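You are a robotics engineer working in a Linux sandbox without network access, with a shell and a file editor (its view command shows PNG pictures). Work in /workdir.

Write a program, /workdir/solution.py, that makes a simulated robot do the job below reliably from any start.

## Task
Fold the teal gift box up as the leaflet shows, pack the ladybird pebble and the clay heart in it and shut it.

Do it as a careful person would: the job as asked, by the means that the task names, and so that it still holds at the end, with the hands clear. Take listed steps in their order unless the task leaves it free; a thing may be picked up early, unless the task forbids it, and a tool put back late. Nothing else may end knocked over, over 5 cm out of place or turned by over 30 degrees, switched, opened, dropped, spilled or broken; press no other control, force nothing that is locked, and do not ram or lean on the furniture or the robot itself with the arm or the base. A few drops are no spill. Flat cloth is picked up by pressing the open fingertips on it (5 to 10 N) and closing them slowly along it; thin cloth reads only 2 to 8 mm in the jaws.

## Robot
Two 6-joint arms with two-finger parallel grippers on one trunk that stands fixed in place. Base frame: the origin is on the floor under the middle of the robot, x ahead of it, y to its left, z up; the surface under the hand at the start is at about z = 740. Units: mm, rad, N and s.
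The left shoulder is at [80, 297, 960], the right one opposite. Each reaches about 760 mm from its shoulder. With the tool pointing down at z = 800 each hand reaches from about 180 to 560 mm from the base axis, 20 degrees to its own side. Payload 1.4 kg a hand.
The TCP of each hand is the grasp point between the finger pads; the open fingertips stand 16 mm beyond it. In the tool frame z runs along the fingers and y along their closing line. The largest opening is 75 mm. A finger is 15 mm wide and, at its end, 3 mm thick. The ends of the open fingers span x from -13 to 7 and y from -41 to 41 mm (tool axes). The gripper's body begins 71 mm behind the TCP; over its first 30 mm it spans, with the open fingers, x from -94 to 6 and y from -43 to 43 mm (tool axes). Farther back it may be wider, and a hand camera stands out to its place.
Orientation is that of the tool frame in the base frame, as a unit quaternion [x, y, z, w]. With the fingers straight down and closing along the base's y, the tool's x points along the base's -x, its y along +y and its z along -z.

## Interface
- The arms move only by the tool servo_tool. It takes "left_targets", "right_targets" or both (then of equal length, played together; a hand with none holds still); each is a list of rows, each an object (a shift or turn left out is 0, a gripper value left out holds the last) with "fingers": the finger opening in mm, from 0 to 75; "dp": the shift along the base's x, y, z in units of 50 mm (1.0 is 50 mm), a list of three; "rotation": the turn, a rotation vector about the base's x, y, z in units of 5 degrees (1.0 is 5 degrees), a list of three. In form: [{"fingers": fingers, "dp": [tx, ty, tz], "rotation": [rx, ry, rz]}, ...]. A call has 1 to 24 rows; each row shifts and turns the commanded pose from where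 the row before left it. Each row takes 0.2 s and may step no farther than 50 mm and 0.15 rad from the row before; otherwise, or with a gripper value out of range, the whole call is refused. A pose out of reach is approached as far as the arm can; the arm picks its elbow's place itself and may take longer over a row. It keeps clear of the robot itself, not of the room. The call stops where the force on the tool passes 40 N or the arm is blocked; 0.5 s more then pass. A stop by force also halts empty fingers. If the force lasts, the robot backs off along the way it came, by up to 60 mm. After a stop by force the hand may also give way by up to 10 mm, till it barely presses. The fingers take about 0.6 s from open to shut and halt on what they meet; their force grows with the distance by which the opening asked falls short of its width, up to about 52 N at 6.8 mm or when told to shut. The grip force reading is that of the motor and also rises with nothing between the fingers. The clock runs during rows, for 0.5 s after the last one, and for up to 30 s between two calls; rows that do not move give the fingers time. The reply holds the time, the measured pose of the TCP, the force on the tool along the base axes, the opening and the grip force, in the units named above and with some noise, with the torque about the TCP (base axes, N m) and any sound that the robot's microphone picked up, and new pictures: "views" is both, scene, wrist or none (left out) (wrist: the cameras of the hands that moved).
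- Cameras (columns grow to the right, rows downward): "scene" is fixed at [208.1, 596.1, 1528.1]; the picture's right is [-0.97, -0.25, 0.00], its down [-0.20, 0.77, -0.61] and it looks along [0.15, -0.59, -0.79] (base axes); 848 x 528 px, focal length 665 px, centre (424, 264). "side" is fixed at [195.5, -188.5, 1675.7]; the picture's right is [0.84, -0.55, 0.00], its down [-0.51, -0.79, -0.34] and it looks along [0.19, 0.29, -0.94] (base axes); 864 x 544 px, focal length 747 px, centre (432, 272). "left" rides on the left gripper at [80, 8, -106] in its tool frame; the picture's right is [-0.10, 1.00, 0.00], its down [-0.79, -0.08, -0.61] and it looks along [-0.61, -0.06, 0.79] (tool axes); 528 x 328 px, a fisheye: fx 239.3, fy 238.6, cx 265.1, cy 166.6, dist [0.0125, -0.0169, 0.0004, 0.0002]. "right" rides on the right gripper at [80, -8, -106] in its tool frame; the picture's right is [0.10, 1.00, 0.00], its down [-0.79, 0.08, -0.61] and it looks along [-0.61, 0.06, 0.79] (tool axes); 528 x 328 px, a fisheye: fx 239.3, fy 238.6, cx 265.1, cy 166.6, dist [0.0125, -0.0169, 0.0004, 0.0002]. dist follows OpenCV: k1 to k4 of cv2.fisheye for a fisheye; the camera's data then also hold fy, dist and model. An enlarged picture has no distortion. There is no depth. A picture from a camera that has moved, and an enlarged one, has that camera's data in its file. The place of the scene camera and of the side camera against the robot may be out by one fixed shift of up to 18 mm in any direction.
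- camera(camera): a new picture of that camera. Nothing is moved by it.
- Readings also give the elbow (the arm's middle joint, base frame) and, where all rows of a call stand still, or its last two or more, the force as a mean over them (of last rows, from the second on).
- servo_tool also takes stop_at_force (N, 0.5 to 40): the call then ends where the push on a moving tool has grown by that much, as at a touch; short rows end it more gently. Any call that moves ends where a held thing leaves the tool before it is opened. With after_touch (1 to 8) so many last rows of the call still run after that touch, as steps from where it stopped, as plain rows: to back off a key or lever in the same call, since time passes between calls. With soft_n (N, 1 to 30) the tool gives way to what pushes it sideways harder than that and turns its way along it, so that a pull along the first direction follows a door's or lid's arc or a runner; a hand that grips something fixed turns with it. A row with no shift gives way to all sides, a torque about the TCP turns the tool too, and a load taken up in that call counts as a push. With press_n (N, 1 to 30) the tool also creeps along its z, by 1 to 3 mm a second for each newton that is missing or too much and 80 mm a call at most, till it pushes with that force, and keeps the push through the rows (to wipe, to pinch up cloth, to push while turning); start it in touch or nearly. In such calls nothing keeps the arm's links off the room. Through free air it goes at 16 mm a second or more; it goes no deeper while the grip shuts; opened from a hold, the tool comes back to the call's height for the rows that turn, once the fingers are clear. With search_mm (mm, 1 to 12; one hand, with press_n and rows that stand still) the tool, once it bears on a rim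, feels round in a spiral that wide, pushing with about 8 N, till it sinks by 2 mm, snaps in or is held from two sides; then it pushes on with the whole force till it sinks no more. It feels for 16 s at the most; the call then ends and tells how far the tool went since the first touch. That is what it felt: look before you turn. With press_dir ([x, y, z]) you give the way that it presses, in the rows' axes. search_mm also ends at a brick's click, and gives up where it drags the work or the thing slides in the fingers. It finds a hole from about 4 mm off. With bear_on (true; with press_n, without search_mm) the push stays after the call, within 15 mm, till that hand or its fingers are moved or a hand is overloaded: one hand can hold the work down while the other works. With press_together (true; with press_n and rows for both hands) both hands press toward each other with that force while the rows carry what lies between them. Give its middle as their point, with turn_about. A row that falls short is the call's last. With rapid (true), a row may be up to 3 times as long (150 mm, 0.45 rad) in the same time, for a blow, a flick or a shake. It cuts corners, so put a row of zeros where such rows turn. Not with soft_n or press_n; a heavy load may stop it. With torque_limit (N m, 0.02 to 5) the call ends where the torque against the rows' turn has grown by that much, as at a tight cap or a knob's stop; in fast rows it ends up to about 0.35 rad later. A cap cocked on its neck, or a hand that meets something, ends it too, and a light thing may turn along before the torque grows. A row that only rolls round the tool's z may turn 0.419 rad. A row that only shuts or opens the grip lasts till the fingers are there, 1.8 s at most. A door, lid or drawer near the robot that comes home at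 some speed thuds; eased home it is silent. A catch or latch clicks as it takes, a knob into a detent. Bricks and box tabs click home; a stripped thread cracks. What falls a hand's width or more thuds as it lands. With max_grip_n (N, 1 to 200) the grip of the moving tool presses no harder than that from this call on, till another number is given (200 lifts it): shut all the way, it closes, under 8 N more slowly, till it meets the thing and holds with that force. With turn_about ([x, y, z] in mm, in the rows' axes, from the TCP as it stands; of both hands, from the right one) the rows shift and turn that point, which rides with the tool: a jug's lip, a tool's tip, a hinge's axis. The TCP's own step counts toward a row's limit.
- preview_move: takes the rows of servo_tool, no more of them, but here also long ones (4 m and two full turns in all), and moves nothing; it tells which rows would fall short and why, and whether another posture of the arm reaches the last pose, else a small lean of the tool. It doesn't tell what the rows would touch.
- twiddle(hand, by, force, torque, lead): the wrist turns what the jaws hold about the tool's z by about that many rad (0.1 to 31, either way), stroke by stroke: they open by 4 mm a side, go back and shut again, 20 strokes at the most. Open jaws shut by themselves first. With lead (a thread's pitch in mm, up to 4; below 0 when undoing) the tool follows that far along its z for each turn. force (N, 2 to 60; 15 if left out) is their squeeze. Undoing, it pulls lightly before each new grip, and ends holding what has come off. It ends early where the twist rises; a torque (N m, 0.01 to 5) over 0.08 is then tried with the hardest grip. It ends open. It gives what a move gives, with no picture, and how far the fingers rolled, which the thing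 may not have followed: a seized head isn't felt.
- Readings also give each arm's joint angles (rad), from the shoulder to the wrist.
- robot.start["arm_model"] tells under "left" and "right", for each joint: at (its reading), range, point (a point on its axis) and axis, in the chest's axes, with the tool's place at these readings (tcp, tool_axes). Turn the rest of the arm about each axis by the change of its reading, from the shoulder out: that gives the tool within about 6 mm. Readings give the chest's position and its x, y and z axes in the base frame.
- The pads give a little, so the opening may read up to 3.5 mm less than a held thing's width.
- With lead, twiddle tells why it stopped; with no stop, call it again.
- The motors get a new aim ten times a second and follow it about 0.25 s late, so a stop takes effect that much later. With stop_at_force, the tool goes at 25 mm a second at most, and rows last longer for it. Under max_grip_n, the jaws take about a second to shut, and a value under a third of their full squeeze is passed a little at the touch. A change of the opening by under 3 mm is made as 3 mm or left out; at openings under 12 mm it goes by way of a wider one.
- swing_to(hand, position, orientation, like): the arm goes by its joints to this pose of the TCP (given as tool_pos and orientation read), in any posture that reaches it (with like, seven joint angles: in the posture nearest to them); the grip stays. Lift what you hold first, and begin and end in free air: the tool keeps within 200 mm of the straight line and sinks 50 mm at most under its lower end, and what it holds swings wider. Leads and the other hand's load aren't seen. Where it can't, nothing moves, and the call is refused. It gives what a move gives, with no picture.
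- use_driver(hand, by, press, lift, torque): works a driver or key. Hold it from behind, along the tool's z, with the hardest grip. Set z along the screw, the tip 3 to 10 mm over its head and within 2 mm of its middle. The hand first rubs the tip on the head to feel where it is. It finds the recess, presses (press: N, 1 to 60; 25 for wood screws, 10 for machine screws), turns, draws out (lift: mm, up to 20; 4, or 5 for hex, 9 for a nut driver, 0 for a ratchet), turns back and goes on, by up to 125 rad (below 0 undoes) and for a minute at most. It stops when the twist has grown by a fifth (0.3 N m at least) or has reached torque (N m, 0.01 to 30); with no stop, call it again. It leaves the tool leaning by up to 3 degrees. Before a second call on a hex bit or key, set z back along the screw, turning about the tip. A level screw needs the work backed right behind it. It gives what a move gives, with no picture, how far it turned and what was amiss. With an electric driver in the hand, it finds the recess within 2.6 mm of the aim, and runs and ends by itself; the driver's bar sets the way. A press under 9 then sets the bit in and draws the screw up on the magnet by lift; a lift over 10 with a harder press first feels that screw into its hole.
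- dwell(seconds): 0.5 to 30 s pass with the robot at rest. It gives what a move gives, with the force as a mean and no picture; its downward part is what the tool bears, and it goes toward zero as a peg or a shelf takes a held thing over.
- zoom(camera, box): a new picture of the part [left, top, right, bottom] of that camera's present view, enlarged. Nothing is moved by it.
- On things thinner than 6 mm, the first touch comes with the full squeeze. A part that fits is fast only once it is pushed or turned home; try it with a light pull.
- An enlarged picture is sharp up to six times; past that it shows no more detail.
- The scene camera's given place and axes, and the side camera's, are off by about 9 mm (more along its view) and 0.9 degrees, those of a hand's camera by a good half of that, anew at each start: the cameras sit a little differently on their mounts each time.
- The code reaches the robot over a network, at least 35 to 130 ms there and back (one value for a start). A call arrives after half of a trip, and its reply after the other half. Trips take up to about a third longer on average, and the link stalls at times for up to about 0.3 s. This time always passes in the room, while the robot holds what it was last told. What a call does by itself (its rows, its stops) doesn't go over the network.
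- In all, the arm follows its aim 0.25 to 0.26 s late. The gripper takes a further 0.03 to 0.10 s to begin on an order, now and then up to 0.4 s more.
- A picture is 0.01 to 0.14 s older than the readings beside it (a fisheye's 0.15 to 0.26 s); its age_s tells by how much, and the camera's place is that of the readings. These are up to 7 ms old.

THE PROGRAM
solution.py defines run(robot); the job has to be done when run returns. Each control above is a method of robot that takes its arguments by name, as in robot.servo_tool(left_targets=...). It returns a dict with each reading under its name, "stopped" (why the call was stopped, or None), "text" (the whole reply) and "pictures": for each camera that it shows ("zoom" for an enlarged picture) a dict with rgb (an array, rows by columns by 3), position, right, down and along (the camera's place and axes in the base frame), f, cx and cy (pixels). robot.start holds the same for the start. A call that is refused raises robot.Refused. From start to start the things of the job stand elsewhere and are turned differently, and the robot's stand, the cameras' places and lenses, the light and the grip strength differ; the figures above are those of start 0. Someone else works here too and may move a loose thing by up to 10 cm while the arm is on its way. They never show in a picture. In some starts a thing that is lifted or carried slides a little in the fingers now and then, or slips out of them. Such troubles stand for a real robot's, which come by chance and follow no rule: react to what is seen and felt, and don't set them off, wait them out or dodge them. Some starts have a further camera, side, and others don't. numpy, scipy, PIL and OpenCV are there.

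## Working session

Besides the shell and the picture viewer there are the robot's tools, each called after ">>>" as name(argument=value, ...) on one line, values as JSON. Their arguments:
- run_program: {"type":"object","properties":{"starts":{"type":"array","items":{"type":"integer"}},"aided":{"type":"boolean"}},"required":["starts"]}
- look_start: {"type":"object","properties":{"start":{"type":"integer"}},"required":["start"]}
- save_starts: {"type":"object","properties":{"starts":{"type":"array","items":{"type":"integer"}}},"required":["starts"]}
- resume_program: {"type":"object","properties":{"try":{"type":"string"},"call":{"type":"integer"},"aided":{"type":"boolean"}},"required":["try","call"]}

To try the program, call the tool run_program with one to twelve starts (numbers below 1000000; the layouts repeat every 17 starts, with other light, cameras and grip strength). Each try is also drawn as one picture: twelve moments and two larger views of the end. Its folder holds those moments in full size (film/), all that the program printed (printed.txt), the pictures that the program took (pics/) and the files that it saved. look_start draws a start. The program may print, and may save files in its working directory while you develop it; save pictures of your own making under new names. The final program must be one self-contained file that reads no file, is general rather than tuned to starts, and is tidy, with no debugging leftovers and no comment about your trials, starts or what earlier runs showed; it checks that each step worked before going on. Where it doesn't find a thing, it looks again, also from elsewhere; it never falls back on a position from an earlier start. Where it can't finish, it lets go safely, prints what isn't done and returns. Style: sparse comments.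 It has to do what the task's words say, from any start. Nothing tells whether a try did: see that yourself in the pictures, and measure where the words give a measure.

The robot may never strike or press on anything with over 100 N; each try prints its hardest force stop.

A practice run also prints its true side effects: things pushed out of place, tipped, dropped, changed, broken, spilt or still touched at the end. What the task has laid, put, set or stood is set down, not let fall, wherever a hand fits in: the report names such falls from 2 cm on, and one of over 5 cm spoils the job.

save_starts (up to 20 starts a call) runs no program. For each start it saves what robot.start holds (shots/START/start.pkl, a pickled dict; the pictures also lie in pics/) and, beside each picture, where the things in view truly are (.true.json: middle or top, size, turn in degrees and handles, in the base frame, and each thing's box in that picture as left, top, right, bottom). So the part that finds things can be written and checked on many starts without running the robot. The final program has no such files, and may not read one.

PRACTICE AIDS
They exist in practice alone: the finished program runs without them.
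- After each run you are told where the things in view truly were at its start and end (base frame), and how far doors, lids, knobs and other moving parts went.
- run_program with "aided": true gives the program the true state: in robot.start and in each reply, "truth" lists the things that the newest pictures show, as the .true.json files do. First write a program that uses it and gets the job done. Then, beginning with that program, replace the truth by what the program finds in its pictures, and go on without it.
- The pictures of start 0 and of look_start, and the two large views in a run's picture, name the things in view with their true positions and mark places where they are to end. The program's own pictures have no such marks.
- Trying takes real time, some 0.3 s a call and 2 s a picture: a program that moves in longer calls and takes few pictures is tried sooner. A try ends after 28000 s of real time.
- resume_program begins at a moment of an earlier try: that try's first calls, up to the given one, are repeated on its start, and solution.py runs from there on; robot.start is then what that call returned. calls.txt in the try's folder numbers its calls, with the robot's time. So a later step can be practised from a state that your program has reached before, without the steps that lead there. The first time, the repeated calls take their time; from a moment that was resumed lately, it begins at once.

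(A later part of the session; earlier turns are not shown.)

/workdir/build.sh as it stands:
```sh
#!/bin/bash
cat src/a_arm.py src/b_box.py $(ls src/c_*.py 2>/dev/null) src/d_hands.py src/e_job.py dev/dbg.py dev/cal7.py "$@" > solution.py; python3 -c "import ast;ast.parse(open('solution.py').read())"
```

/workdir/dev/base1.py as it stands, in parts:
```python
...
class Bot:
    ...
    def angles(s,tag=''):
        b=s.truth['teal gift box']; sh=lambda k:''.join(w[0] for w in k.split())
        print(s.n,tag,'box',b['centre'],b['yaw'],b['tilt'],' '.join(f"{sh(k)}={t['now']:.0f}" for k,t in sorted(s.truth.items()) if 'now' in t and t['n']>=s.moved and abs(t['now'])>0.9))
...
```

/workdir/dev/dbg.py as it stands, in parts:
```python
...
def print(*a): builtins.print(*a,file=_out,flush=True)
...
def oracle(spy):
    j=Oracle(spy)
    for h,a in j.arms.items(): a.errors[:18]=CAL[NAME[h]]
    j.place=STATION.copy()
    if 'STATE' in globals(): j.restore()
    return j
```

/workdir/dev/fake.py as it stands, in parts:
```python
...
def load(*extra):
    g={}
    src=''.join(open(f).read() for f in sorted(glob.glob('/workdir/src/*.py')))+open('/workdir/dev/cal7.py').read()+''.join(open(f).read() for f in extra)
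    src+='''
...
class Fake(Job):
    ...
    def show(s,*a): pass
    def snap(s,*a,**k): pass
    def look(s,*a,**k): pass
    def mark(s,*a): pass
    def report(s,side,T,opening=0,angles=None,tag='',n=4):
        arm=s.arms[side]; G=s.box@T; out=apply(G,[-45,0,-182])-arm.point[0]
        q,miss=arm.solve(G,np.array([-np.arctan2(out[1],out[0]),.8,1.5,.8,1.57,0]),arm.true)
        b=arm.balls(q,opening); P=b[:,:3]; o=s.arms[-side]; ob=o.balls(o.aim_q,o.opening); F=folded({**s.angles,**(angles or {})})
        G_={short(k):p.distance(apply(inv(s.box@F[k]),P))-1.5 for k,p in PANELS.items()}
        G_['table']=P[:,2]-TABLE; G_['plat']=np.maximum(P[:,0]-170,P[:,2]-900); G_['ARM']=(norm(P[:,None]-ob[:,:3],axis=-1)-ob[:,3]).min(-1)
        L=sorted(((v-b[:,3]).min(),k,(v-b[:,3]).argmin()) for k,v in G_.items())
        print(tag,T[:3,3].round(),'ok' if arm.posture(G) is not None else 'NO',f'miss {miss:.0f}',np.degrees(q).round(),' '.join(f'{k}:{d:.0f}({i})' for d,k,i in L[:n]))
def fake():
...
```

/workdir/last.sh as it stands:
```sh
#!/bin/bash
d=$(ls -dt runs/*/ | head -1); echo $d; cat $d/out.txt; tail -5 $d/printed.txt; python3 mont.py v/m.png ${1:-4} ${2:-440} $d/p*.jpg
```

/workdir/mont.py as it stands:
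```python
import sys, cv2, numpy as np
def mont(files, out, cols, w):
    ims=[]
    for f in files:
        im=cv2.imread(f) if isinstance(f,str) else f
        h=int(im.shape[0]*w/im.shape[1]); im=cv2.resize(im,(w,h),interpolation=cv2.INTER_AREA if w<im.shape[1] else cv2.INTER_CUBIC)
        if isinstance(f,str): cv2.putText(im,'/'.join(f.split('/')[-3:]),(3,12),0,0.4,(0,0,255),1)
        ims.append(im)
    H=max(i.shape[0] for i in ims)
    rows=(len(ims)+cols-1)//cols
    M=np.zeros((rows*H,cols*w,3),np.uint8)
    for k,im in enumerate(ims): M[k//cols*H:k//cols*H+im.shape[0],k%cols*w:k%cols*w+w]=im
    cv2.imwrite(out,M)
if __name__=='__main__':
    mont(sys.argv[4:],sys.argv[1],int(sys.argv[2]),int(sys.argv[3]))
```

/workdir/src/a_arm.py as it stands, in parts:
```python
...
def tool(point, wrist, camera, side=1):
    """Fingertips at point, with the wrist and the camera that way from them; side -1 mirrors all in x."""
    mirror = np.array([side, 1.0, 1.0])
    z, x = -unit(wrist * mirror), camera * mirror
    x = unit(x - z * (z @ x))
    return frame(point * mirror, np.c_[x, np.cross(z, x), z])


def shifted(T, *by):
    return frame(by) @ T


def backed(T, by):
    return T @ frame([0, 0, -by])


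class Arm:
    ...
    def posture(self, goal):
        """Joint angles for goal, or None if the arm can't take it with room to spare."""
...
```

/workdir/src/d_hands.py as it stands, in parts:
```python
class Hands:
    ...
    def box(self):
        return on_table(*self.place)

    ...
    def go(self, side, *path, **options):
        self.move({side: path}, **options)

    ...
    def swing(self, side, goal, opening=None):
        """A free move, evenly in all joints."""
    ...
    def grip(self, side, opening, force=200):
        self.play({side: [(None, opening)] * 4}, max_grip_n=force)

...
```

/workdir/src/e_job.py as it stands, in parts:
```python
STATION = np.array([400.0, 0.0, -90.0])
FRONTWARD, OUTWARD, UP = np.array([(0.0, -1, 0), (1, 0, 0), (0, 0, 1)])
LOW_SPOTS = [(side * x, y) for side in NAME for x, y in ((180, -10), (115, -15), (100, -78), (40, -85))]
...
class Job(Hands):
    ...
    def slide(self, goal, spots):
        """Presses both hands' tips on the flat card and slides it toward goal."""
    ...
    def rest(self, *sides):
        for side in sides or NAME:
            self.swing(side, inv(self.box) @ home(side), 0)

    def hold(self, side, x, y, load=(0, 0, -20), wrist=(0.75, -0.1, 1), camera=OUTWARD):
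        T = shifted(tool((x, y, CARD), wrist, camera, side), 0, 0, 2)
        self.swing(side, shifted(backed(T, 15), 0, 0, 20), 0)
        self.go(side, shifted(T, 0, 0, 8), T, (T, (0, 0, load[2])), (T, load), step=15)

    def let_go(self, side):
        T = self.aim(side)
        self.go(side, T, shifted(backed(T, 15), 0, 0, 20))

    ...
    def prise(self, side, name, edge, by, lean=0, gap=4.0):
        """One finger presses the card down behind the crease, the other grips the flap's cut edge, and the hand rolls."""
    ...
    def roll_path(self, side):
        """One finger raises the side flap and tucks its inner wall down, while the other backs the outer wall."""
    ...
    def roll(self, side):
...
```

```bash
cd /workdir && python3 mont.py v/m.png 3 600 runs/055_start7/p23{6,8}_tr.jpg runs/055_start7/p24{0,2}_tr.jpg runs/055_start7/p246_roll.jpg runs/055_start7/p253_look.jpg; python3 -c "
import pickle
L=pickle.load(open('runs/055_start7/log.pkl','rb'))
for e in L[-3:]:
    for t in e['r'].get('truth',[]): print(e['n'],t)
" | cut -c1-420 | tail -18
```

```text
252 {'name': 'teal gift box right back ear', 'centre': [447.0, -81.0, 777.0], 'handles': [[431.0, -82.0, 782.0]], 'moves': 'turns', 'axis': [-0.51, 0.0, -0.86], 'pivot': [466.0, -80.0, 768.0], 'now': 85.6, 'shut_open': [90.0, 0.0]}
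252 {'name': 'teal gift box left inner wall', 'centre': [404.0, 180.0, 751.0], 'handles': [[404.0, 201.0, 759.0]], 'moves': 'turns', 'axis': [1.0, -0.01, 0.0], 'pivot': [404.0, 152.0, 742.0], 'now': 18.6, 'shut_open': [90.0, 0.0]}
253 {'name': 'teal gift box', 'centre': [402.0, 1.0, 741.0], 'size': [166.0, 98.0, 3.0], 'yaw': -91.0, 'tilt': 0, 'foot_top_z': [740.0, 743.0]}
253 {'name': 'ladybird pebble', 'centre': [286.0, 249.0, 751.0], 'size': [48.0, 38.0, 22.0], 'yaw': -126.0, 'tilt': 0, 'foot_top_z': [740.0, 762.0]}
253 {'name': 'teal gift box inside', 'top': [406.0, 1.0, 743.0], 'size': [122.0, 71.0], 'yaw': -91.0}
253 {'name': 'clay heart', 'centre': [290.0, -398.0, 748.0], 'size': [48.0, 40.0, 17.0], 'yaw': -104.0, 'tilt': 0, 'foot_top_z': [740.0, 757.0]}
253 {'name': 'teal gift box right inner wall', 'centre': [401.0, -90.0, 810.0], 'handles': [[402.0, -70.0, 819.0]], 'moves': 'turns', 'axis': [-1.0, 0.01, 0.0], 'pivot': [401.0, -117.0, 798.0], 'now': 59.4, 'shut_open': [90.0, 0.0]}
253 {'name': 'teal gift box right front ear', 'centre': [355.0, -80.0, 777.0], 'handles': [[371.0, -82.0, 782.0]], 'moves': 'turns', 'axis': [-0.53, 0.01, 0.85], 'pivot': [336.0, -78.0, 768.0], 'now': 85.5, 'shut_open': [90.0, 0.0]}
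253 {'name': 'teal gift box left back ear', 'centre': [448.0, 78.0, 777.0], 'handles': [[433.0, 77.0, 782.0]], 'moves': 'turns', 'axis': [0.51, 0.0, 0.86], 'pivot': [468.0, 80.0, 768.0], 'now': 95.7, 'shut_open': [90.0, 0.0]}
253 {'name': 'teal gift box left outer wall', 'centre': [403.0, 115.0, 742.0], 'moves': 'turns', 'axis': [1.0, -0.01, 0.0], 'pivot': [403.0, 84.0, 741.0], 'now': 0.0, 'shut_open': [90.0, 0.0]}
253 {'name': 'teal gift box front wall', 'centre': [337.0, 2.0, 767.0], 'moves': 'turns', 'axis': [0.01, 1.0, 0.0], 'pivot': [353.0, 1.0, 741.0], 'now': 58.2, 'shut_open': [90.0, 0.0]}
253 {'name': 'teal gift box right wall top', 'centre': [401.0, -117.0, 795.0], 'moves': 'turns', 'axis': [-1.0, 0.01, 0.0], 'pivot': [401.0, -118.0, 791.0], 'now': 42.0, 'shut_open': [90.0, 0.0]}
253 {'name': 'teal gift box left front ear', 'centre': [339.0, 103.0, 766.0], 'handles': [[340.0, 118.0, 763.0]], 'moves': 'turns', 'axis': [0.53, -0.01, -0.85], 'pivot': [338.0, 82.0, 768.0], 'now': -1.3, 'shut_open': [90.0, 0.0]}
253 {'name': 'teal gift box right outer wall', 'centre': [401.0, -100.0, 766.0], 'moves': 'turns', 'axis': [-1.0, 0.01, 0.0], 'pivot': [402.0, -82.0, 741.0], 'now': 54.4, 'shut_open': [90.0, 0.0]}
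253 {'name': 'teal gift box back wall', 'centre': [467.0, 0.0, 768.0], 'moves': 'turns', 'axis': [-0.01, -1.0, 0.0], 'pivot': [451.0, 0.0, 741.0], 'now': 59.6, 'shut_open': [90.0, 0.0]}
253 {'name': 'teal gift box left wall top', 'centre': [404.0, 149.0, 742.0], 'moves': 'turns', 'axis': [1.0, -0.01, 0.0], 'pivot': [404.0, 145.0, 742.0], 'now': 0.6, 'shut_open': [90.0, 0.0]}
253 {'name': 'teal gift box right back ear', 'centre': [447.0, -81.0, 777.0], 'handles': [[431.0, -82.0, 782.0]], 'moves': 'turns', 'axis': [-0.51, 0.0, -0.86], 'pivot': [466.0, -80.0, 768.0], 'now': 85.6, 'shut_open': [90.0, 0.0]}
253 {'name': 'teal gift box left inner wall', 'centre': [404.0, 180.0, 751.0], 'handles': [[404.0, 201.0, 759.0]], 'moves': 'turns', 'axis': [1.0, -0.01, 0.0], 'pivot': [404.0, 152.0, 742.0], 'now': 18.6, 'shut_open': [90.0, 0.0]}
```

View /workdir/v/m.png

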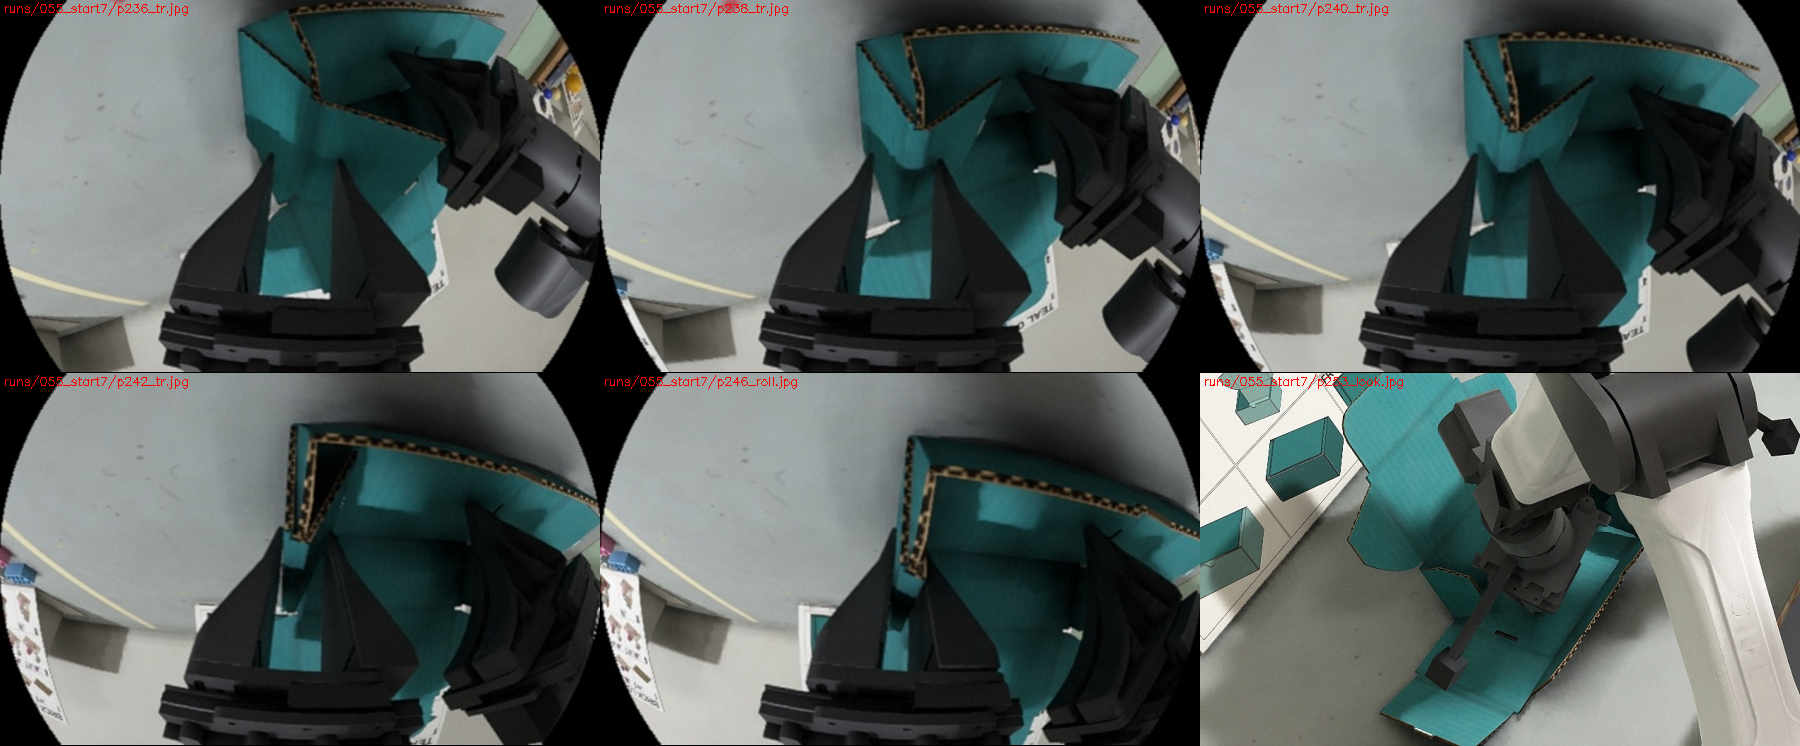

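```bash
cd /workdir && cat > dev/x2.py <<'E'
def main(spy):
    j=oracle(spy); j.hold(-1,38,-8,(3,0,-20),(.6,-.15,1))
    side=1
    path = j.roll_path(side)
    before = shifted(path[0][0], 14 * side, 0, 0)
    j.swing(side, backed(before, 30), 0)
    j.go(side, before, *path, step=15)
    T = tool((80, -6, 22), (0, -0.5, 1), FRONTWARD, side)
    j.go(side, *[(T, (0, 0, 0), 9.5)] * 5)
    j.show("roll", side); j.snap("roll", side); j.mark('pinch')
    j.let_go(-1)
    P=tool((-79,30,66),(1.1,-.2,1),FRONTWARD,-1)
    j.swing(-1,shifted(P,-25,0,15),0); j.go(-1,shifted(P,0,0,10),P); j.show('pr',-1); j.snap('pr',-1)
    for f in (5,10,15,20):
        j.go(-1,(P,(0,0,-f))); j.show('pr',-1,1); j.snap('pr',-1)
    j.mark('pressed')
    j.grip(1,0); j.snap('pr',1); j.grip(1,30); j.snap('pr',1); j.go(-1,P,shifted(P,-20,0,20)); j.snap('pr',1)
E
cat > t10.py <<'E'
import sys; sys.path.insert(0,'dev'); from fake import load
globals().update(load('runs/049_start7/mark_ears.txt'))
j=fake(); 
for p in ('outer','top','inner'): j.angles[p,1]=90
T = tool((80, -6, 22), (0, -0.5, 1), FRONTWARD, 1)
a=j.arms[1]; a.aim_q=a.q=a.posture(j.box@T); a.opening=10
for w in ((1.1,-.2,1),(1.4,-.2,1),(1.4,0,1),(1,0,1)):
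  for c in (FRONTWARD,OUTWARD):
    j.report(-1,tool((-79,30,66),w,c,-1),tag=(w,c),n=6)
E
python3 t10.py
```

```text
((1.1, -0.2, 1), array([ 0., -1.,  0.])) [79. 30. 66.] ok miss 0 [31. 47. 93.  4. 55. 47.] ARM:-7(16) iR:0(0) tR:0(0) beR:2(0) lid:2(24) oR:4(0)
((1.1, -0.2, 1), array([1., 0., 0.])) [79. 30. 66.] ok miss 0 [ 38.  39. 100.   0.  59. -44.] ARM:-35(7) beL:-4(29) iR:0(0) tR:0(0) beR:2(0) oR:4(0)
((1.4, -0.2, 1), array([ 0., -1.,  0.])) [79. 30. 66.] ok miss 0 [29. 49. 96. -5. 49. 50.] lid:-6(24) iR:-0(0) tR:-0(0) beR:1(0) ARM:2(16) oR:4(0)
((1.4, -0.2, 1), array([1., 0., 0.])) [79. 30. 66.] ok miss 0 [ 36.  39. 105.  -9.  53. -43.] ARM:-33(7) beL:-21(29) iR:-0(0) tR:-0(0) beR:1(0) oR:4(0)
((1.4, 0, 1), array([ 0., -1.,  0.])) [79. 30. 66.] ok miss 0 [28. 53. 86.  7. 43. 44.] lid:-19(24) iR:-0(0) tR:-0(0) beR:1(0) tuck:2(23) oR:4(0)
((1.4, 0, 1), array([1., 0., 0.])) [79. 30. 66.] ok miss 0 [ 34.  43.  96.   3.  47. -39.] ARM:-33(15) beL:-23(29) iR:-0(0) tR:-0(0) beR:1(0) oR:4(0)
((1, 0, 1), array([ 0., -1.,  0.])) [79. 30. 66.] ok miss 0 [30. 53. 79. 22. 51. 41.] lid:-11(24) ARM:-3(16) iR:0(0) tR:0(0) tuck:1(23) beR:2(0)
((1, 0, 1), array([1., 0., 0.])) [79. 30. 66.] ok miss 0 [ 37.  45.  87.  18.  54. -42.] ARM:-32(15) iR:0(0) tR:0(0) beR:2(0) beL:2(29) oR:4(0)
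```

```bash
cd /workdir && sed -i 's/(1.1,-.2,1)/(1.4,-.25,1)/' dev/x2.py && ./build.sh runs/049_start7/mark_ears.txt dev/x2.py
```

```text
(no output)
```

>>> resume_program(try="049_start7", call=225, aided=true)

```text
start 7: the program ran to its end; ended at 407 s after 28 calls; force stops 0; side effects: gift box right side is still touched; gift box right inner is still touched; picture: runs/056_start7/film.png
truly, at the start (base frame, mm): teal gift box middle [364.0, -8.0, 741.0], turned -98.0 degrees; ladybird pebble middle [286.0, 249.0, 751.0], turned -126.0 degrees; teal gift box inside top [368.0, -8.0, 743.0], turned -98.0 degrees; clay heart middle [290.0, -398.0, 748.0], turned -104.0 degrees; teal gift box right inner wall middle [340.0, -187.0, 741.0], turned to -0.0 degrees (shut 90.0, open 0.0); teal gift box right wall top middle [345.0, -154.0, 741.0], turned to -0.0 degrees (shut 90.0, open 0.0); teal gift box right outer wall middle [349.0, -121.0, 741.0], turned to -0.0 degrees (shut 90.0, open 0.0); teal gift box right back ear middle [428.0, -118.0, 741.0], turned to 0.0 degrees (shut 90.0, open 0.0); teal gift box right lid wing middle [507.0, -122.0, 741.0], turned to 0.0 degrees (shut 90.0, open 0.0); teal gift box right front ear middle [273.0, -98.0, 741.0], turned to -0.0 degrees (shut 90.0, open 0.0); teal gift box left front ear middle [300.0, 103.0, 741.0], turned to -0.0 degrees (shut 90.0, open 0.0); teal gift box front wall middle [286.0, 3.0, 741.0], turned to 0.0 degrees (shut 90.0, open 0.0); teal gift box back wall middle [443.0, -18.0, 741.0], turned to -0.0 degrees (shut 90.0, open 0.0); teal gift box left outer wall middle [379.0, 105.0, 741.0], turned to -0.0 degrees (shut 90.0, open 0.0); teal gift box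 left wall top middle [384.0, 139.0, 741.0], turned to -0.0 degrees (shut 90.0, open 0.0); teal gift box lid middle [520.0, -28.0, 741.0], turned to -0.0 degrees (shut 90.0, open 0.0)
truly, at the end (base frame, mm): teal gift box middle [402.0, -3.0, 752.0], turned -89.0 degrees; ladybird pebble middle [286.0, 249.0, 751.0], turned -126.0 degrees; teal gift box inside top [406.0, -3.0, 752.0], turned -89.0 degrees; clay heart middle [290.0, -398.0, 748.0], turned -104.0 degrees; teal gift box right inner wall middle [410.0, -71.0, 789.0], turned to 103.6 degrees (shut 90.0, open 0.0); teal gift box right outer wall middle [409.0, -88.0, 782.0], turned to 88.0 degrees (shut 90.0, open 0.0); teal gift box right front ear middle [365.0, -84.0, 796.0], turned to 88.3 degrees (shut 90.0, open 0.0); teal gift box right wall top middle [416.0, -86.0, 813.0], turned to 54.9 degrees (shut 90.0, open 0.0); teal gift box right back ear middle [457.0, -83.0, 777.0], turned to 88.2 degrees (shut 90.0, open 0.0); teal gift box back wall middle [472.0, -3.0, 763.0], turned to 55.2 degrees (shut 90.0, open 0.0); teal gift box front wall middle [344.0, -4.0, 790.0], turned to 58.3 degrees (shut 90.0, open 0.0); teal gift box lid middle [530.0, -2.0, 815.0], turned to -1.4 degrees (shut 90.0, open 0.0); teal gift box right lid wing middle [530.0, -96.0, 815.0], turned to 1.3 degrees (shut 90.0, open 0.0); teal gift box left back ear middle [456.0, 75.0, 777.0], turned to 95.6 degrees (shut 90.0, open 0.0); teal gift box left front ear middle [343.0, 97.0, 789.0], turned to -1.3 degrees (shut 90.0, open 0.0); teal gift box left outer wall middle [401.0, 111.0, 752.0], turned to 1.1 degrees (shut 90.0, open 0.0)
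truly, parts that move: teal gift box right inner wall turns from 90 (shut) to 0 (open) degrees: -0 at the start, -0 to 113.3 on the way, 103.6 at the end; teal gift box right wall top turns from 90 (shut) to 0 (open) degrees: -0 at the start, -0 to 74.4 on the way, 54.9 at the end; teal gift box right outer wall turns from 90 (shut) to 0 (open) degrees: -0 at the start, -0 to 93.3 on the way, 88 at the end; teal gift box right back ear turns from 90 (shut) to 0 (open) degrees: 0 at the start, 0 to 96.1 on the way, 88.2 at the end; teal gift box right lid wing turns from 90 (shut) to 0 (open) degrees: 0 at the start, 0 to 1.3 on the way, 1.3 at the end; teal gift box right front ear turns from 90 (shut) to 0 (open) degrees: -0 at the start, -0 to 97.4 on the way, 88.3 at the end; teal gift box left front ear turns from 90 (shut) to 0 (open) degrees: -0 at the start, -1.3 to -0 on the way, -1.3 at the end; teal gift box front wall turns from 90 (shut) to 0 (open) degrees: 0 at the start, 0 to 58.3 on the way, 58.3 at the end
```

```bash
cd /workdir && ./last.sh 3 560
```

```text
runs/056_start7/
  >> 232 stopped in row 4 (right hand): the held thing left the tool; the commanded pose is now the measured one
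233 roll R p [81.4 -4.2 24.9] err [1.4 1.8 2.9] F [-1.2  1.8 -0.5] o 9.1 g 6.5 q [ 39.  30. 116.  10. 108.  31.]
234 t=388 roll [403.0, 1.0, 741.0] -90.0 0 front=58 back=60 beL=96 feR=89 beR=89 oR=90 tR=68 iR=112
MARK pinch 234
238 pr L p [76.8 25.4 69.1] err [-2.2 -4.6  3.1] F [-1.7 -1.8  3.1] o 0.0 g 38.3 q [ 29.  47. 100. -10.  48.  51.]
239 t=398 pr [404.0, 1.0, 742.0] -91.0 0 front=58 back=58 lid=-5 beL=96 feR=89 beR=89 oR=90 tR=68 iR=112
240 pr L p [74.7 25.8 63.2] err [-4.3 -4.2 -2.8] F [-1.1 -1.2  7.6] o 0.0 g 38.2 q [ 29.  48. 100. -10.  49.  51.]
240 pr R p [81.  -3.8 25.1] err [1.  2.2 3.1] F [-0.8  0.5  1.4] o 9.1 g 5.4 q [ 39.  30. 117.   9. 108.  31.]
241 t=399 pr [404.0, 1.0, 742.0] -91.0 0 front=58 back=58 lid=-7 beL=96 feR=89 beR=89 oR=90 tR=68 iR=112
242 pr L p [59.7 18.6 25.9] err [-19.3 -11.4 -40.1] F [-0.9 -2.5  6.4] o 0.0 g 37.9 q [ 29.  50. 101.  -7.  53.  48.]
242 pr R p [78.7  1.1 27.8] err [-1.3  7.1  5.8] F [-0.2 -0.6  2.4] o 9.1 g 6.3 q [ 39.  30. 116.   8. 109.  31.]
243 t=400 pr [405.0, 3.0, 748.0] -91.0 8 front=58 back=58 lid=-6 beL=96 oL=2 feR=89 beR=89 oR=90 tR=67 iR=113
244 pr L p [53.3 12.6 11.3] err [-25.7 -17.4 -54.7] F [ 1.3 -0.2  9.3] o 0.0 g 38.0 q [ 30.  51. 101.  -5.  55.  48.]
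244 pr R p [78.8  3.3 28.8] err [-1.2  9.3  6.8] F [-0.7 -1.2  1.7] o 9.1 g 5.8 q [ 39.  30. 117.   8. 109.  31.]
245 t=401 pr [406.0, 4.0, 751.0] -91.0 11 front=58 back=58 lid=-2 beL=96 oL=2 feR=89 beR=89 oR=90 tR=67 iR=113
246 pr L p [51.8 11.4  8.9] err [-27.2 -18.6 -57.1] F [ 2.5  0.4 14.1] o 0.0 g 38.4 q [ 30.  51. 101.  -5.  56.  48.]
246 pr R p [78.6  3.1 28.8] err [-1.4  9.1  6.8] F [-0.2  0.2  0. ] o 9.1 g 5.7 q [ 39.  30. 117.   8. 109.  31.]
247 t=402 pr [406.0, 4.0, 751.0] -91.0 11 front=58 back=58 lid=-2 beL=96 oL=2 feR=89 beR=89 oR=90 tR=67 iR=113
MARK pressed 247
249 t=403 pr [406.0, 4.0, 751.0] -91.0 11 front=58 back=58 lid=-2 beL=96 oL=2 feR=89 beR=89 oR=90 tR=67 iR=113
251 t=405 pr [405.0, 4.0, 749.0] -91.0 9 front=58 back=55 lid=-2 beL=96 oL=2 feR=88 beR=88 oR=88 tR=58 iR=106
253 t=407 pr [402.0, -3.0, 752.0] -89.0 12 front=58 back=55 beL=96 feR=88 beR=88 oR=88 tR=55 iR=104
```

View /workdir/v/m.png

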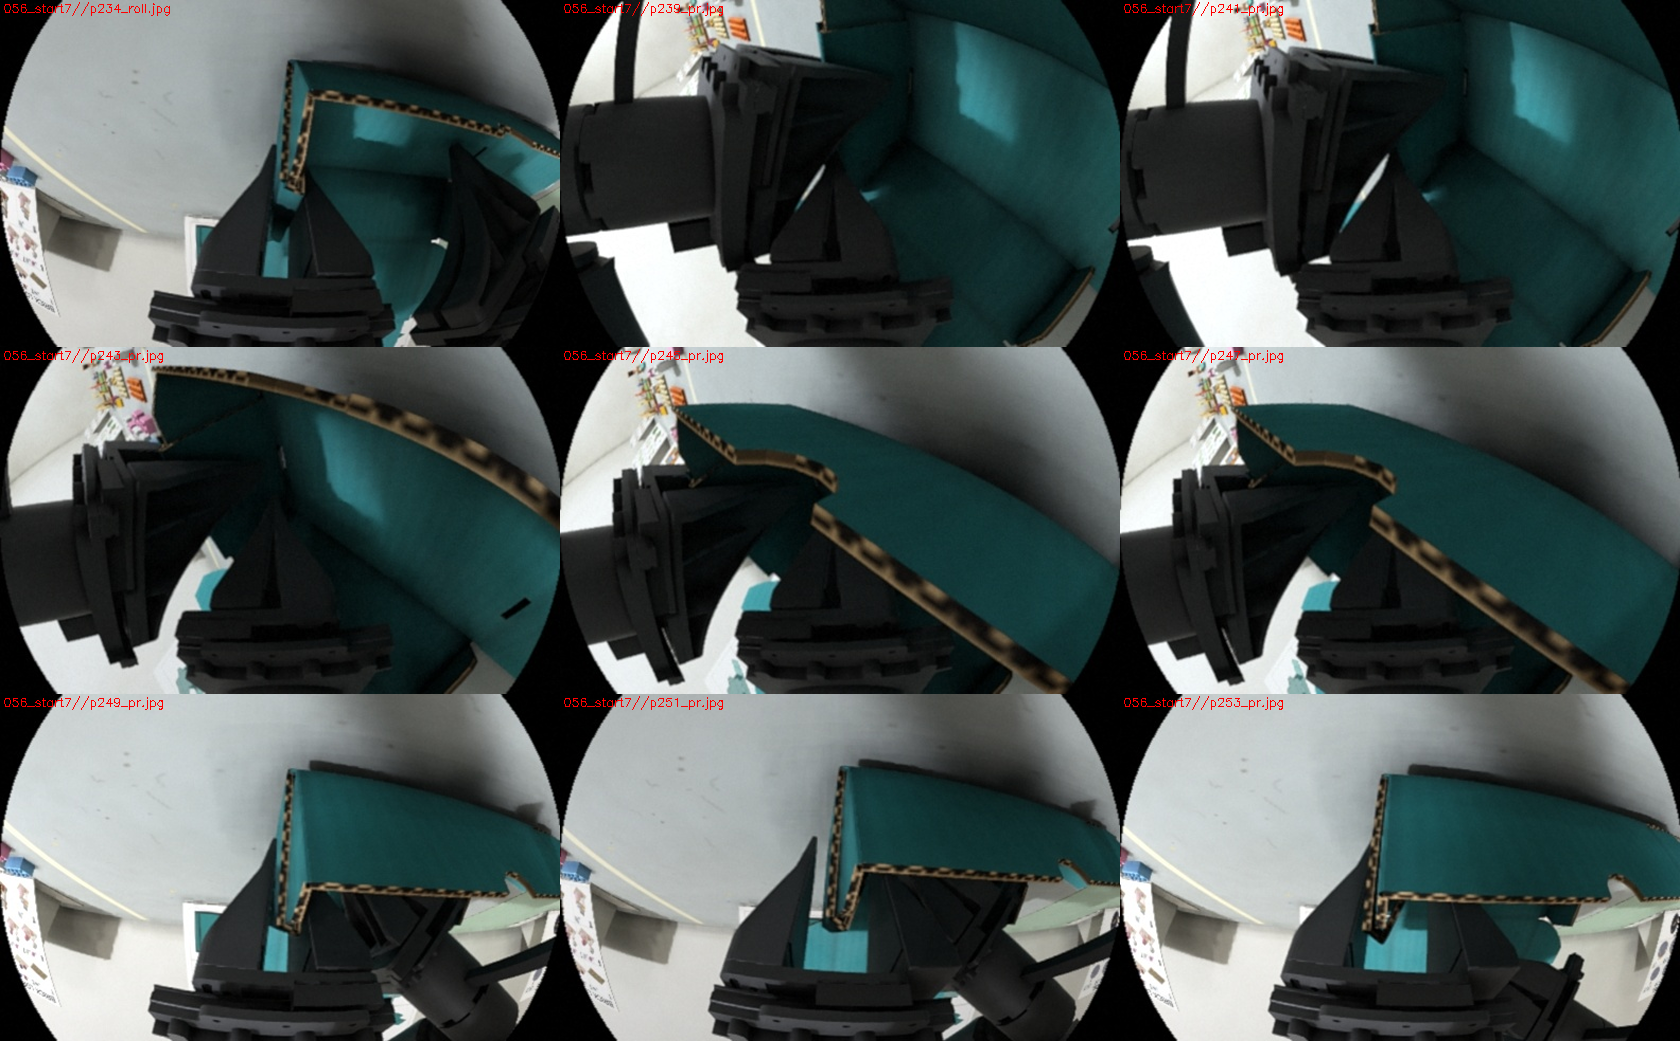

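```bash
cd /workdir && cat > dev/x2.py <<'E'
def main(spy):
    j=oracle(spy); j.let_go(-1); j.hold(-1,38,-8,(3,0,-20),(.6,-.15,1))
    j.trace=4; j.roll(1); j.trace=0; j.look(); j.mark('roll')
E
./build.sh runs/048_start7/mark_front.txt dev/x2.py
```

```text
(no output)
```

>>> resume_program(try="048_start7", call=154, aided=true)

```text
start 7: the program ran to its end; ended at 280 s after 30 calls; force stops 0; side effects: gift box is still touched; picture: runs/057_start7/film.png
truly, at the start (base frame, mm): teal gift box middle [364.0, -8.0, 741.0], turned -98.0 degrees; ladybird pebble middle [286.0, 249.0, 751.0], turned -126.0 degrees; teal gift box inside top [368.0, -8.0, 743.0], turned -98.0 degrees; clay heart middle [290.0, -398.0, 748.0], turned -104.0 degrees; teal gift box right inner wall middle [340.0, -187.0, 741.0], turned to -0.0 degrees (shut 90.0, open 0.0); teal gift box right wall top middle [345.0, -154.0, 741.0], turned to -0.0 degrees (shut 90.0, open 0.0); teal gift box right outer wall middle [349.0, -121.0, 741.0], turned to -0.0 degrees (shut 90.0, open 0.0); teal gift box right back ear middle [428.0, -118.0, 741.0], turned to 0.0 degrees (shut 90.0, open 0.0); teal gift box right lid wing middle [507.0, -122.0, 741.0], turned to 0.0 degrees (shut 90.0, open 0.0); teal gift box right front ear middle [273.0, -98.0, 741.0], turned to -0.0 degrees (shut 90.0, open 0.0); teal gift box left front ear middle [300.0, 103.0, 741.0], turned to -0.0 degrees (shut 90.0, open 0.0); teal gift box front wall middle [286.0, 3.0, 741.0], turned to 0.0 degrees (shut 90.0, open 0.0); teal gift box back wall middle [443.0, -18.0, 741.0], turned to -0.0 degrees (shut 90.0, open 0.0); teal gift box left outer wall middle [379.0, 105.0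, 741.0], turned to -0.0 degrees (shut 90.0, open 0.0); teal gift box left wall top middle [384.0, 139.0, 741.0], turned to -0.0 degrees (shut 90.0, open 0.0); teal gift box lid middle [520.0, -28.0, 741.0], turned to -0.0 degrees (shut 90.0, open 0.0)
truly, at the end (base frame, mm): teal gift box middle [402.0, 1.0, 741.0], turned -91.0 degrees; ladybird pebble middle [286.0, 249.0, 751.0], turned -126.0 degrees; teal gift box inside top [406.0, 1.0, 743.0], turned -91.0 degrees; clay heart middle [290.0, -398.0, 748.0], turned -104.0 degrees; teal gift box front wall middle [343.0, 1.0, 770.0], turned to 69.5 degrees (shut 90.0, open 0.0); teal gift box left outer wall middle [403.0, 115.0, 742.0], turned to 0.1 degrees (shut 90.0, open 0.0); teal gift box left front ear middle [344.0, 103.0, 769.0], turned to 1.2 degrees (shut 90.0, open 0.0); teal gift box right front ear middle [342.0, -100.0, 769.0], turned to 0.1 degrees (shut 90.0, open 0.0); teal gift box back wall middle [461.0, 0.0, 770.0], turned to 70.8 degrees (shut 90.0, open 0.0); teal gift box left back ear middle [462.0, 101.0, 769.0], turned to -0.6 degrees (shut 90.0, open 0.0); teal gift box left wall top middle [403.0, 149.0, 742.0], turned to 0.6 degrees (shut 90.0, open 0.0); teal gift box right outer wall middle [401.0, -113.0, 742.0], turned to 0.0 degrees (shut 90.0, open 0.0); teal gift box right wall top middle [401.0, -147.0, 742.0], turned to 1.4 degrees (shut 90.0, open 0.0); teal gift box right back ear middle [460.0, -101.0, 769.0], turned to -0.5 degrees (shut 90.0, open 0.0); teal gift box right lid wing middle [485.0, -94.0, 844.0], turned to 1.3 degrees (shut 90.0, open 0.0); teal gift box left inner wall middle [404.0, 180.0, 751.0], turned to 18.6 degrees (shut 90.0, open 0.0)
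truly, parts that move: teal gift box right inner wall turns from 90 (shut) to 0 (open) degrees: -0 at the start, -0 to 46.4 on the way, 21.7 at the end; teal gift box right wall top turns from 90 (shut) to 0 (open) degrees: -0 at the start, -0 to 16.1 on the way, 1.4 at the end; teal gift box right outer wall turns from 90 (shut) to 0 (open) degrees: -0 at the start, -0 to 2.8 on the way, 0 at the end; teal gift box right back ear turns from 90 (shut) to 0 (open) degrees: 0 at the start, -0.6 to 0 on the way, -0.5 at the end; teal gift box right lid wing turns from 90 (shut) to 0 (open) degrees: 0 at the start, 0 to 1.4 on the way, 1.3 at the end; teal gift box right front ear turns from 90 (shut) to 0 (open) degrees: -0 at the start, -0 to 0.1 on the way, 0.1 at the end; teal gift box left front ear turns from 90 (shut) to 0 (open) degrees: -0 at the start, -0 to 1.2 on the way, 1.2 at the end; teal gift box front wall turns from 90 (shut) to 0 (open) degrees: 0 at the start, 0 to 69.6 on the way, 69.5 at the end
```

```bash
cd /workdir && ./last.sh 5 380
```

```text
runs/057_start7/
   160 4 [201.  -8.  23.] e [ 1. -2. -2.] [-0. -0. -0.] F [ 2.  0. -4.] o 0.0 g 41.0 [402.0, 1.0, 741.0] -91.0 front=70 back=71 iL=19 tR=4 iR=27
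   161 8 [177.  -8.  56.] e [-5. -2.  1.] [-0.  1.  1.] F [ 2. -1. -4.] o 0.0 g 40.5 [402.0, 1.0, 741.0] -91.0 front=70 back=71 iL=19 oR=3 tR=16 iR=46
   162 12 [145.  -7.  92.] e [-11.  -1.   7.] [0. 3. 2.] F [ 0.  2. -2.] o 0.0 g 40.6 [402.0, 1.0, 741.0] -91.0 front=70 back=71 iR=22
   163 16 [124. -10.  97.] e [-11.  -4.   5.] [-0.  2.  2.] F [-0.  2. -1.] o 8.0 g 0.0 [402.0, 1.0, 741.0] -91.0 front=70 back=71 iR=22
   164 20 [109.  -8.  94.] e [-11.  -2.   5.] [0. 2. 2.] F [-0. -1. -0.] o 16.0 g 0.0 [402.0, 1.0, 741.0] -91.0 front=70 back=71 iR=22
   165 24 [96. -8. 87.] e [-10.  -2.   4.] [0. 2. 2.] F [ 2. -2.  0.] o 24.0 g 0.0 [402.0, 1.0, 741.0] -91.0 front=70 back=71 iR=22
   166 28 [ 88. -10.  75.] e [-9. -4.  1.] [-0.  1.  1.] F [ 2. -0. -0.] o 32.0 g 0.1 [402.0, 1.0, 741.0] -91.0 front=70 back=71 iR=22
   167 32 [ 79. -27.  57.] e [ -3. -21. -14.] [-4. -0.  2.] F [ 1. -0.  1.] o 32.0 g 0.0 [402.0, 1.0, 741.0] -91.0 front=70 back=71 iR=22
   168 36 [ 89. -39.  38.] e [ 14. -33. -29.] [-7. -4.  0.] F [ 1. -1.  2.] o 32.0 g 0.1 [402.0, 1.0, 741.0] -91.0 front=70 back=71 iL=19 iR=22
   169 40 [100. -41.  28.] e [ 26. -35. -34.] [-8. -6. -1.] F [ 3. -5.  1.] o 32.0 g 0.1 [402.0, 1.0, 741.0] -91.0 front=70 back=71 iL=19 iR=22
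   170 44 [100. -38.  31.] e [ 24. -32. -29.] [-7. -6.  0.] F [ 4. -3.  0.] o 28.0 g 0.1 [402.0, 1.0, 741.0] -91.0 front=70 back=71 iL=19 iR=22
   171 48 [ 92. -30.  33.] e [ 17. -24. -22.] [-5. -4.  0.] F [ 4. -5.  2.] o 28.0 g 0.2 [402.0, 1.0, 741.0] -91.0 front=70 back=71 iL=19 iR=22
   172 52 [ 82. -18.  36.] e [  9. -12. -10.] [-3. -2.  0.] F [ 5. -3.  1.] o 24.0 g 0.0 [402.0, 1.0, 741.0] -91.0 front=70 back=71 iR=22
   173 56 [ 75. -12.  33.] e [ 4. -6. -4.] [-1. -1. -0.] F [ 5. -3.  1.] o 24.0 g 0.0 [402.0, 1.0, 741.0] -91.0 front=70 back=71 iL=19 iR=22
   174 60 [71. -6. 25.] e [ 0. -0.  1.] [-0.  0. -0.] F [-1.  2.  1.] o 24.0 g 0.0 [402.0, 1.0, 741.0] -91.0 front=70 back=71 iL=19 iR=22
   175 64 [71. -6. 23.] e [-0. -0.  1.] [-0.  0. -0.] F [-0.  0.  0.] o 24.0 g 0.2 [402.0, 1.0, 741.0] -91.0 front=70 back=71 iL=19 iR=22
176 roll R p [ 82.3 -10.4  17. ] err [ 2.3 -4.4 -5. ] F [-2.9  1.  -2.2] o 0.0 g 41.1 q [ 39.  31. 117.   9. 108.  32.]
177 t=276 roll [402.0, 1.0, 741.0] -91.0 0 front=70 back=71 iL=19 iR=22
184 t=280 look [402.0, 1.0, 741.0] -91.0 0 front=70 back=71 iL=19
MARK roll 184
```

View /workdir/v/m.png

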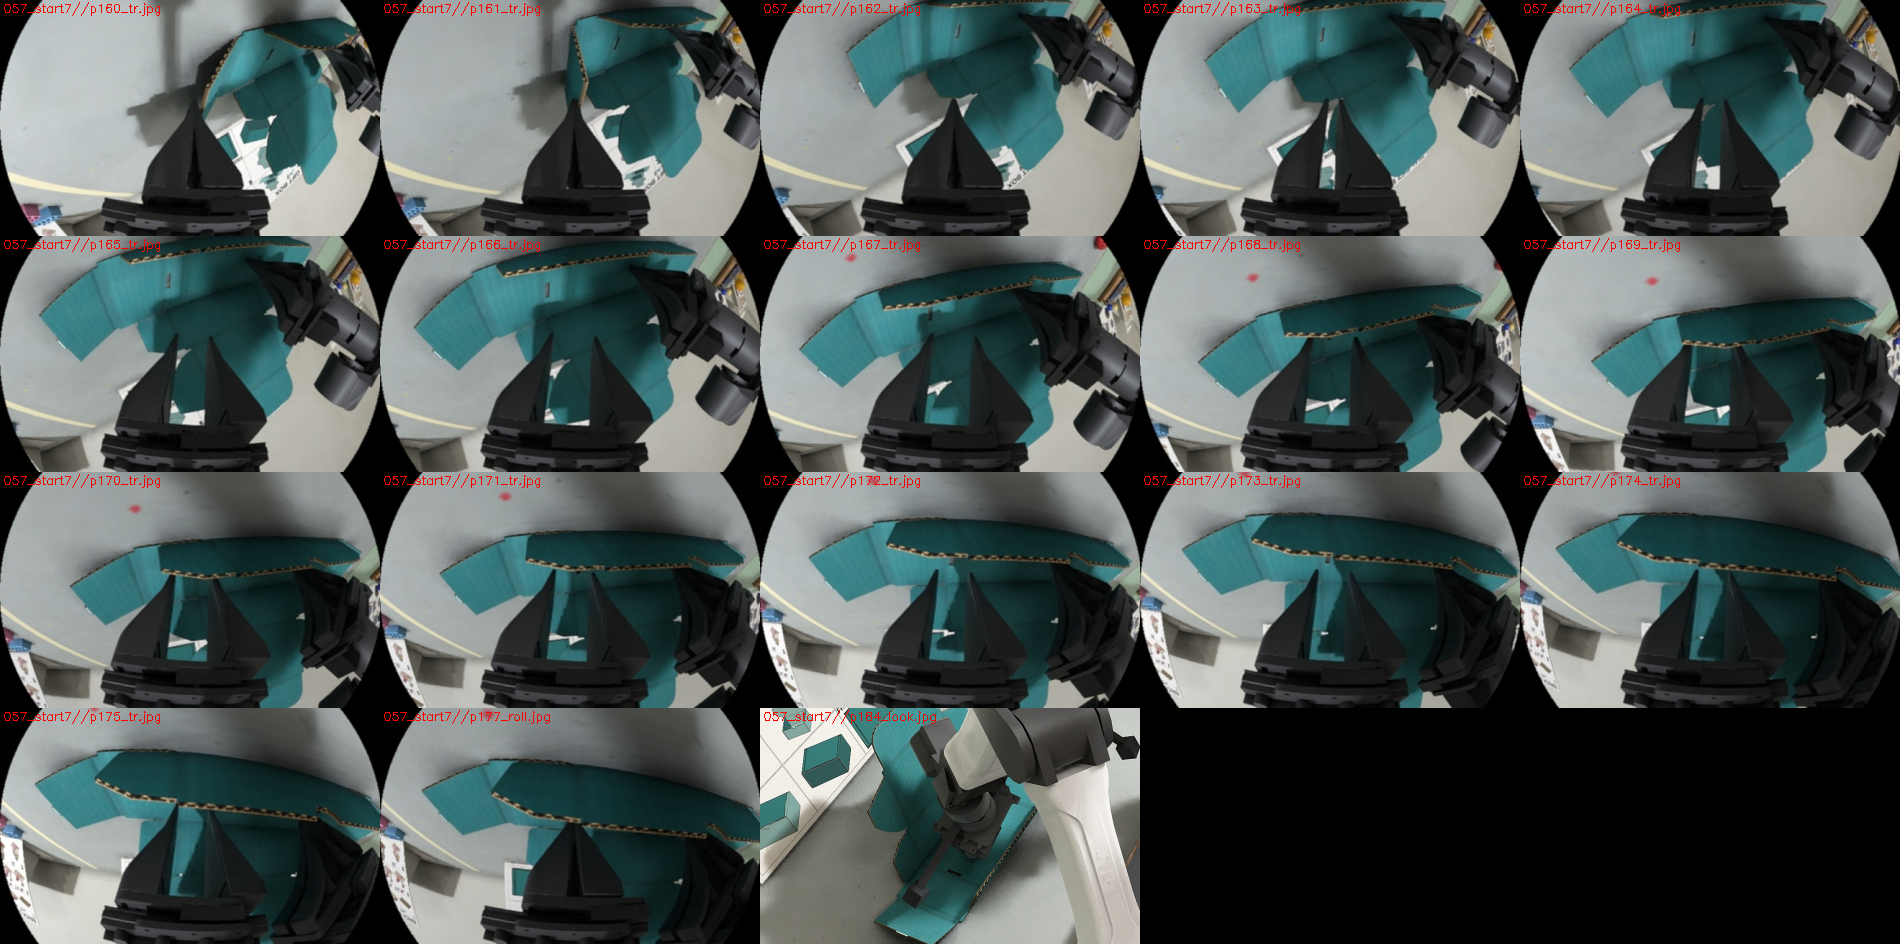

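```bash
cd /workdir && ls runs/023_start7/*.txt && cat > dev/x2.py <<'E'
def main(spy):
    j=oracle(spy); j.look(); j.rest()
    j.slide(j.place+(STATION-j.place)*1.2,LOW_SPOTS); j.rest(); j.look()
    j.prise(1,('inner',1),(210.7,-25),42,12,8); j.rest(1); j.look(); j.mark('flatprised')
    j.hold(-1,38,-8,(3,0,-20),(.6,-.15,1))
    j.trace=4; j.roll(1); j.trace=0; j.look(); j.mark('roll')
E
./build.sh runs/023_start7/mark_slid.txt dev/x2.py
```

```text
runs/023_start7/calls.txt
runs/023_start7/mark_slid.txt
runs/023_start7/out.txt
runs/023_start7/printed.txt
```

>>> resume_program(try="023_start7", call=14, aided=true)

```text
start 7: the program ran to its end; ended at 74 s after 37 calls; force stops 0; side effects: gift box is still touched; picture: runs/058_start7/film.png
truly, at the start (base frame, mm): teal gift box middle [364.0, -8.0, 741.0], turned -98.0 degrees; ladybird pebble middle [286.0, 249.0, 751.0], turned -126.0 degrees; teal gift box inside top [368.0, -8.0, 743.0], turned -98.0 degrees; clay heart middle [290.0, -398.0, 748.0], turned -104.0 degrees; teal gift box right inner wall middle [340.0, -187.0, 741.0], turned to -0.0 degrees (shut 90.0, open 0.0); teal gift box right wall top middle [345.0, -154.0, 741.0], turned to -0.0 degrees (shut 90.0, open 0.0); teal gift box right outer wall middle [349.0, -121.0, 741.0], turned to -0.0 degrees (shut 90.0, open 0.0); teal gift box right back ear middle [428.0, -118.0, 741.0], turned to 0.0 degrees (shut 90.0, open 0.0); teal gift box right lid wing middle [507.0, -122.0, 741.0], turned to 0.0 degrees (shut 90.0, open 0.0); teal gift box right front ear middle [273.0, -98.0, 741.0], turned to -0.0 degrees (shut 90.0, open 0.0); teal gift box left front ear middle [300.0, 103.0, 741.0], turned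 to -0.0 degrees (shut 90.0, open 0.0); teal gift box front wall middle [286.0, 3.0, 741.0], turned to 0.0 degrees (shut 90.0, open 0.0); teal gift box back wall middle [443.0, -18.0, 741.0], turned to -0.0 degrees (shut 90.0, open 0.0); teal gift box left outer wall middle [379.0, 105.0, 741.0], turned to -0.0 degrees (shut 90.0, open 0.0); teal gift box left wall top middle [384.0, 139.0, 741.0], turned to -0.0 degrees (shut 90.0, open 0.0); teal gift box lid middle [520.0, -28.0, 741.0], turned to -0.0 degrees (shut 90.0, open 0.0)
truly, at the end (base frame, mm): teal gift box middle [385.0, -6.0, 741.0], turned -97.0 degrees; ladybird pebble middle [286.0, 249.0, 751.0], turned -126.0 degrees; teal gift box inside top [389.0, -6.0, 743.0], turned -97.0 degrees; clay heart middle [290.0, -398.0, 748.0], turned -104.0 degrees; teal gift box left outer wall middle [398.0, 108.0, 742.0], turned to 0.0 degrees (shut 90.0, open 0.0); teal gift box front wall middle [306.0, 4.0, 742.0], turned to 0.0 degrees (shut 90.0, open 0.0); teal gift box left front ear middle [319.0, 104.0, 742.0], turned to 0.0 degrees (shut 90.0, open 0.0); teal gift box left wall top middle [402.0, 141.0, 742.0], turned to -0.0 degrees (shut 90.0, open 0.0); teal gift box back wall middle [464.0, -15.0, 742.0], turned to 0.0 degrees (shut 90.0, open 0.0); teal gift box left back ear middle [474.0, 86.0, 742.0], turned to 0.0 degrees (shut 90.0, open 0.0); teal gift box left inner wall middle [406.0, 174.0, 742.0], turned to 0.0 degrees (shut 90.0, open 0.0); teal gift box right inner wall middle [364.0, -184.0, 751.0], turned to 18.3 degrees (shut 90.0, open 0.0); teal gift box right outer wall middle [371.0, -119.0, 742.0], turned to 0.1 degrees (shut 90.0, open 0.0); teal gift box right front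 ear middle [295.0, -97.0, 742.0], turned to 0.0 degrees (shut 90.0, open 0.0); teal gift box right back ear middle [450.0, -115.0, 742.0], turned to 0.0 degrees (shut 90.0, open 0.0); teal gift box left lid wing middle [552.0, 69.0, 742.0], turned to 0.0 degrees (shut 90.0, open 0.0)
truly, parts that move: teal gift box right inner wall turns from 90 (shut) to 0 (open) degrees: -0 at the start, -0 to 43 on the way, 18.3 at the end; teal gift box right wall top turns from 90 (shut) to 0 (open) degrees: -0 at the start, -0 to 12.2 on the way, 0.7 at the end; teal gift box right outer wall turns from 90 (shut) to 0 (open) degrees: -0 at the start, -0.1 to 0.1 on the way, 0.1 at the end; teal gift box right back ear turns from 90 (shut) to 0 (open) degrees: 0 at the start, 0 to 0 on the way, 0 at the end; teal gift box right lid wing turns from 90 (shut) to 0 (open) degrees: 0 at the start, 0 to 0 on the way, 0 at the end; teal gift box right front ear turns from 90 (shut) to 0 (open) degrees: -0 at the start, -0 to -0 on the way, 0 at the end; teal gift box left front ear turns from 90 (shut) to 0 (open) degrees: -0 at the start, -0 to -0 on the way, 0 at the end; teal gift box front wall turns from 90 (shut) to 0 (open) degrees: 0 at the start, 0 to 0 on the way, 0 at the end
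```

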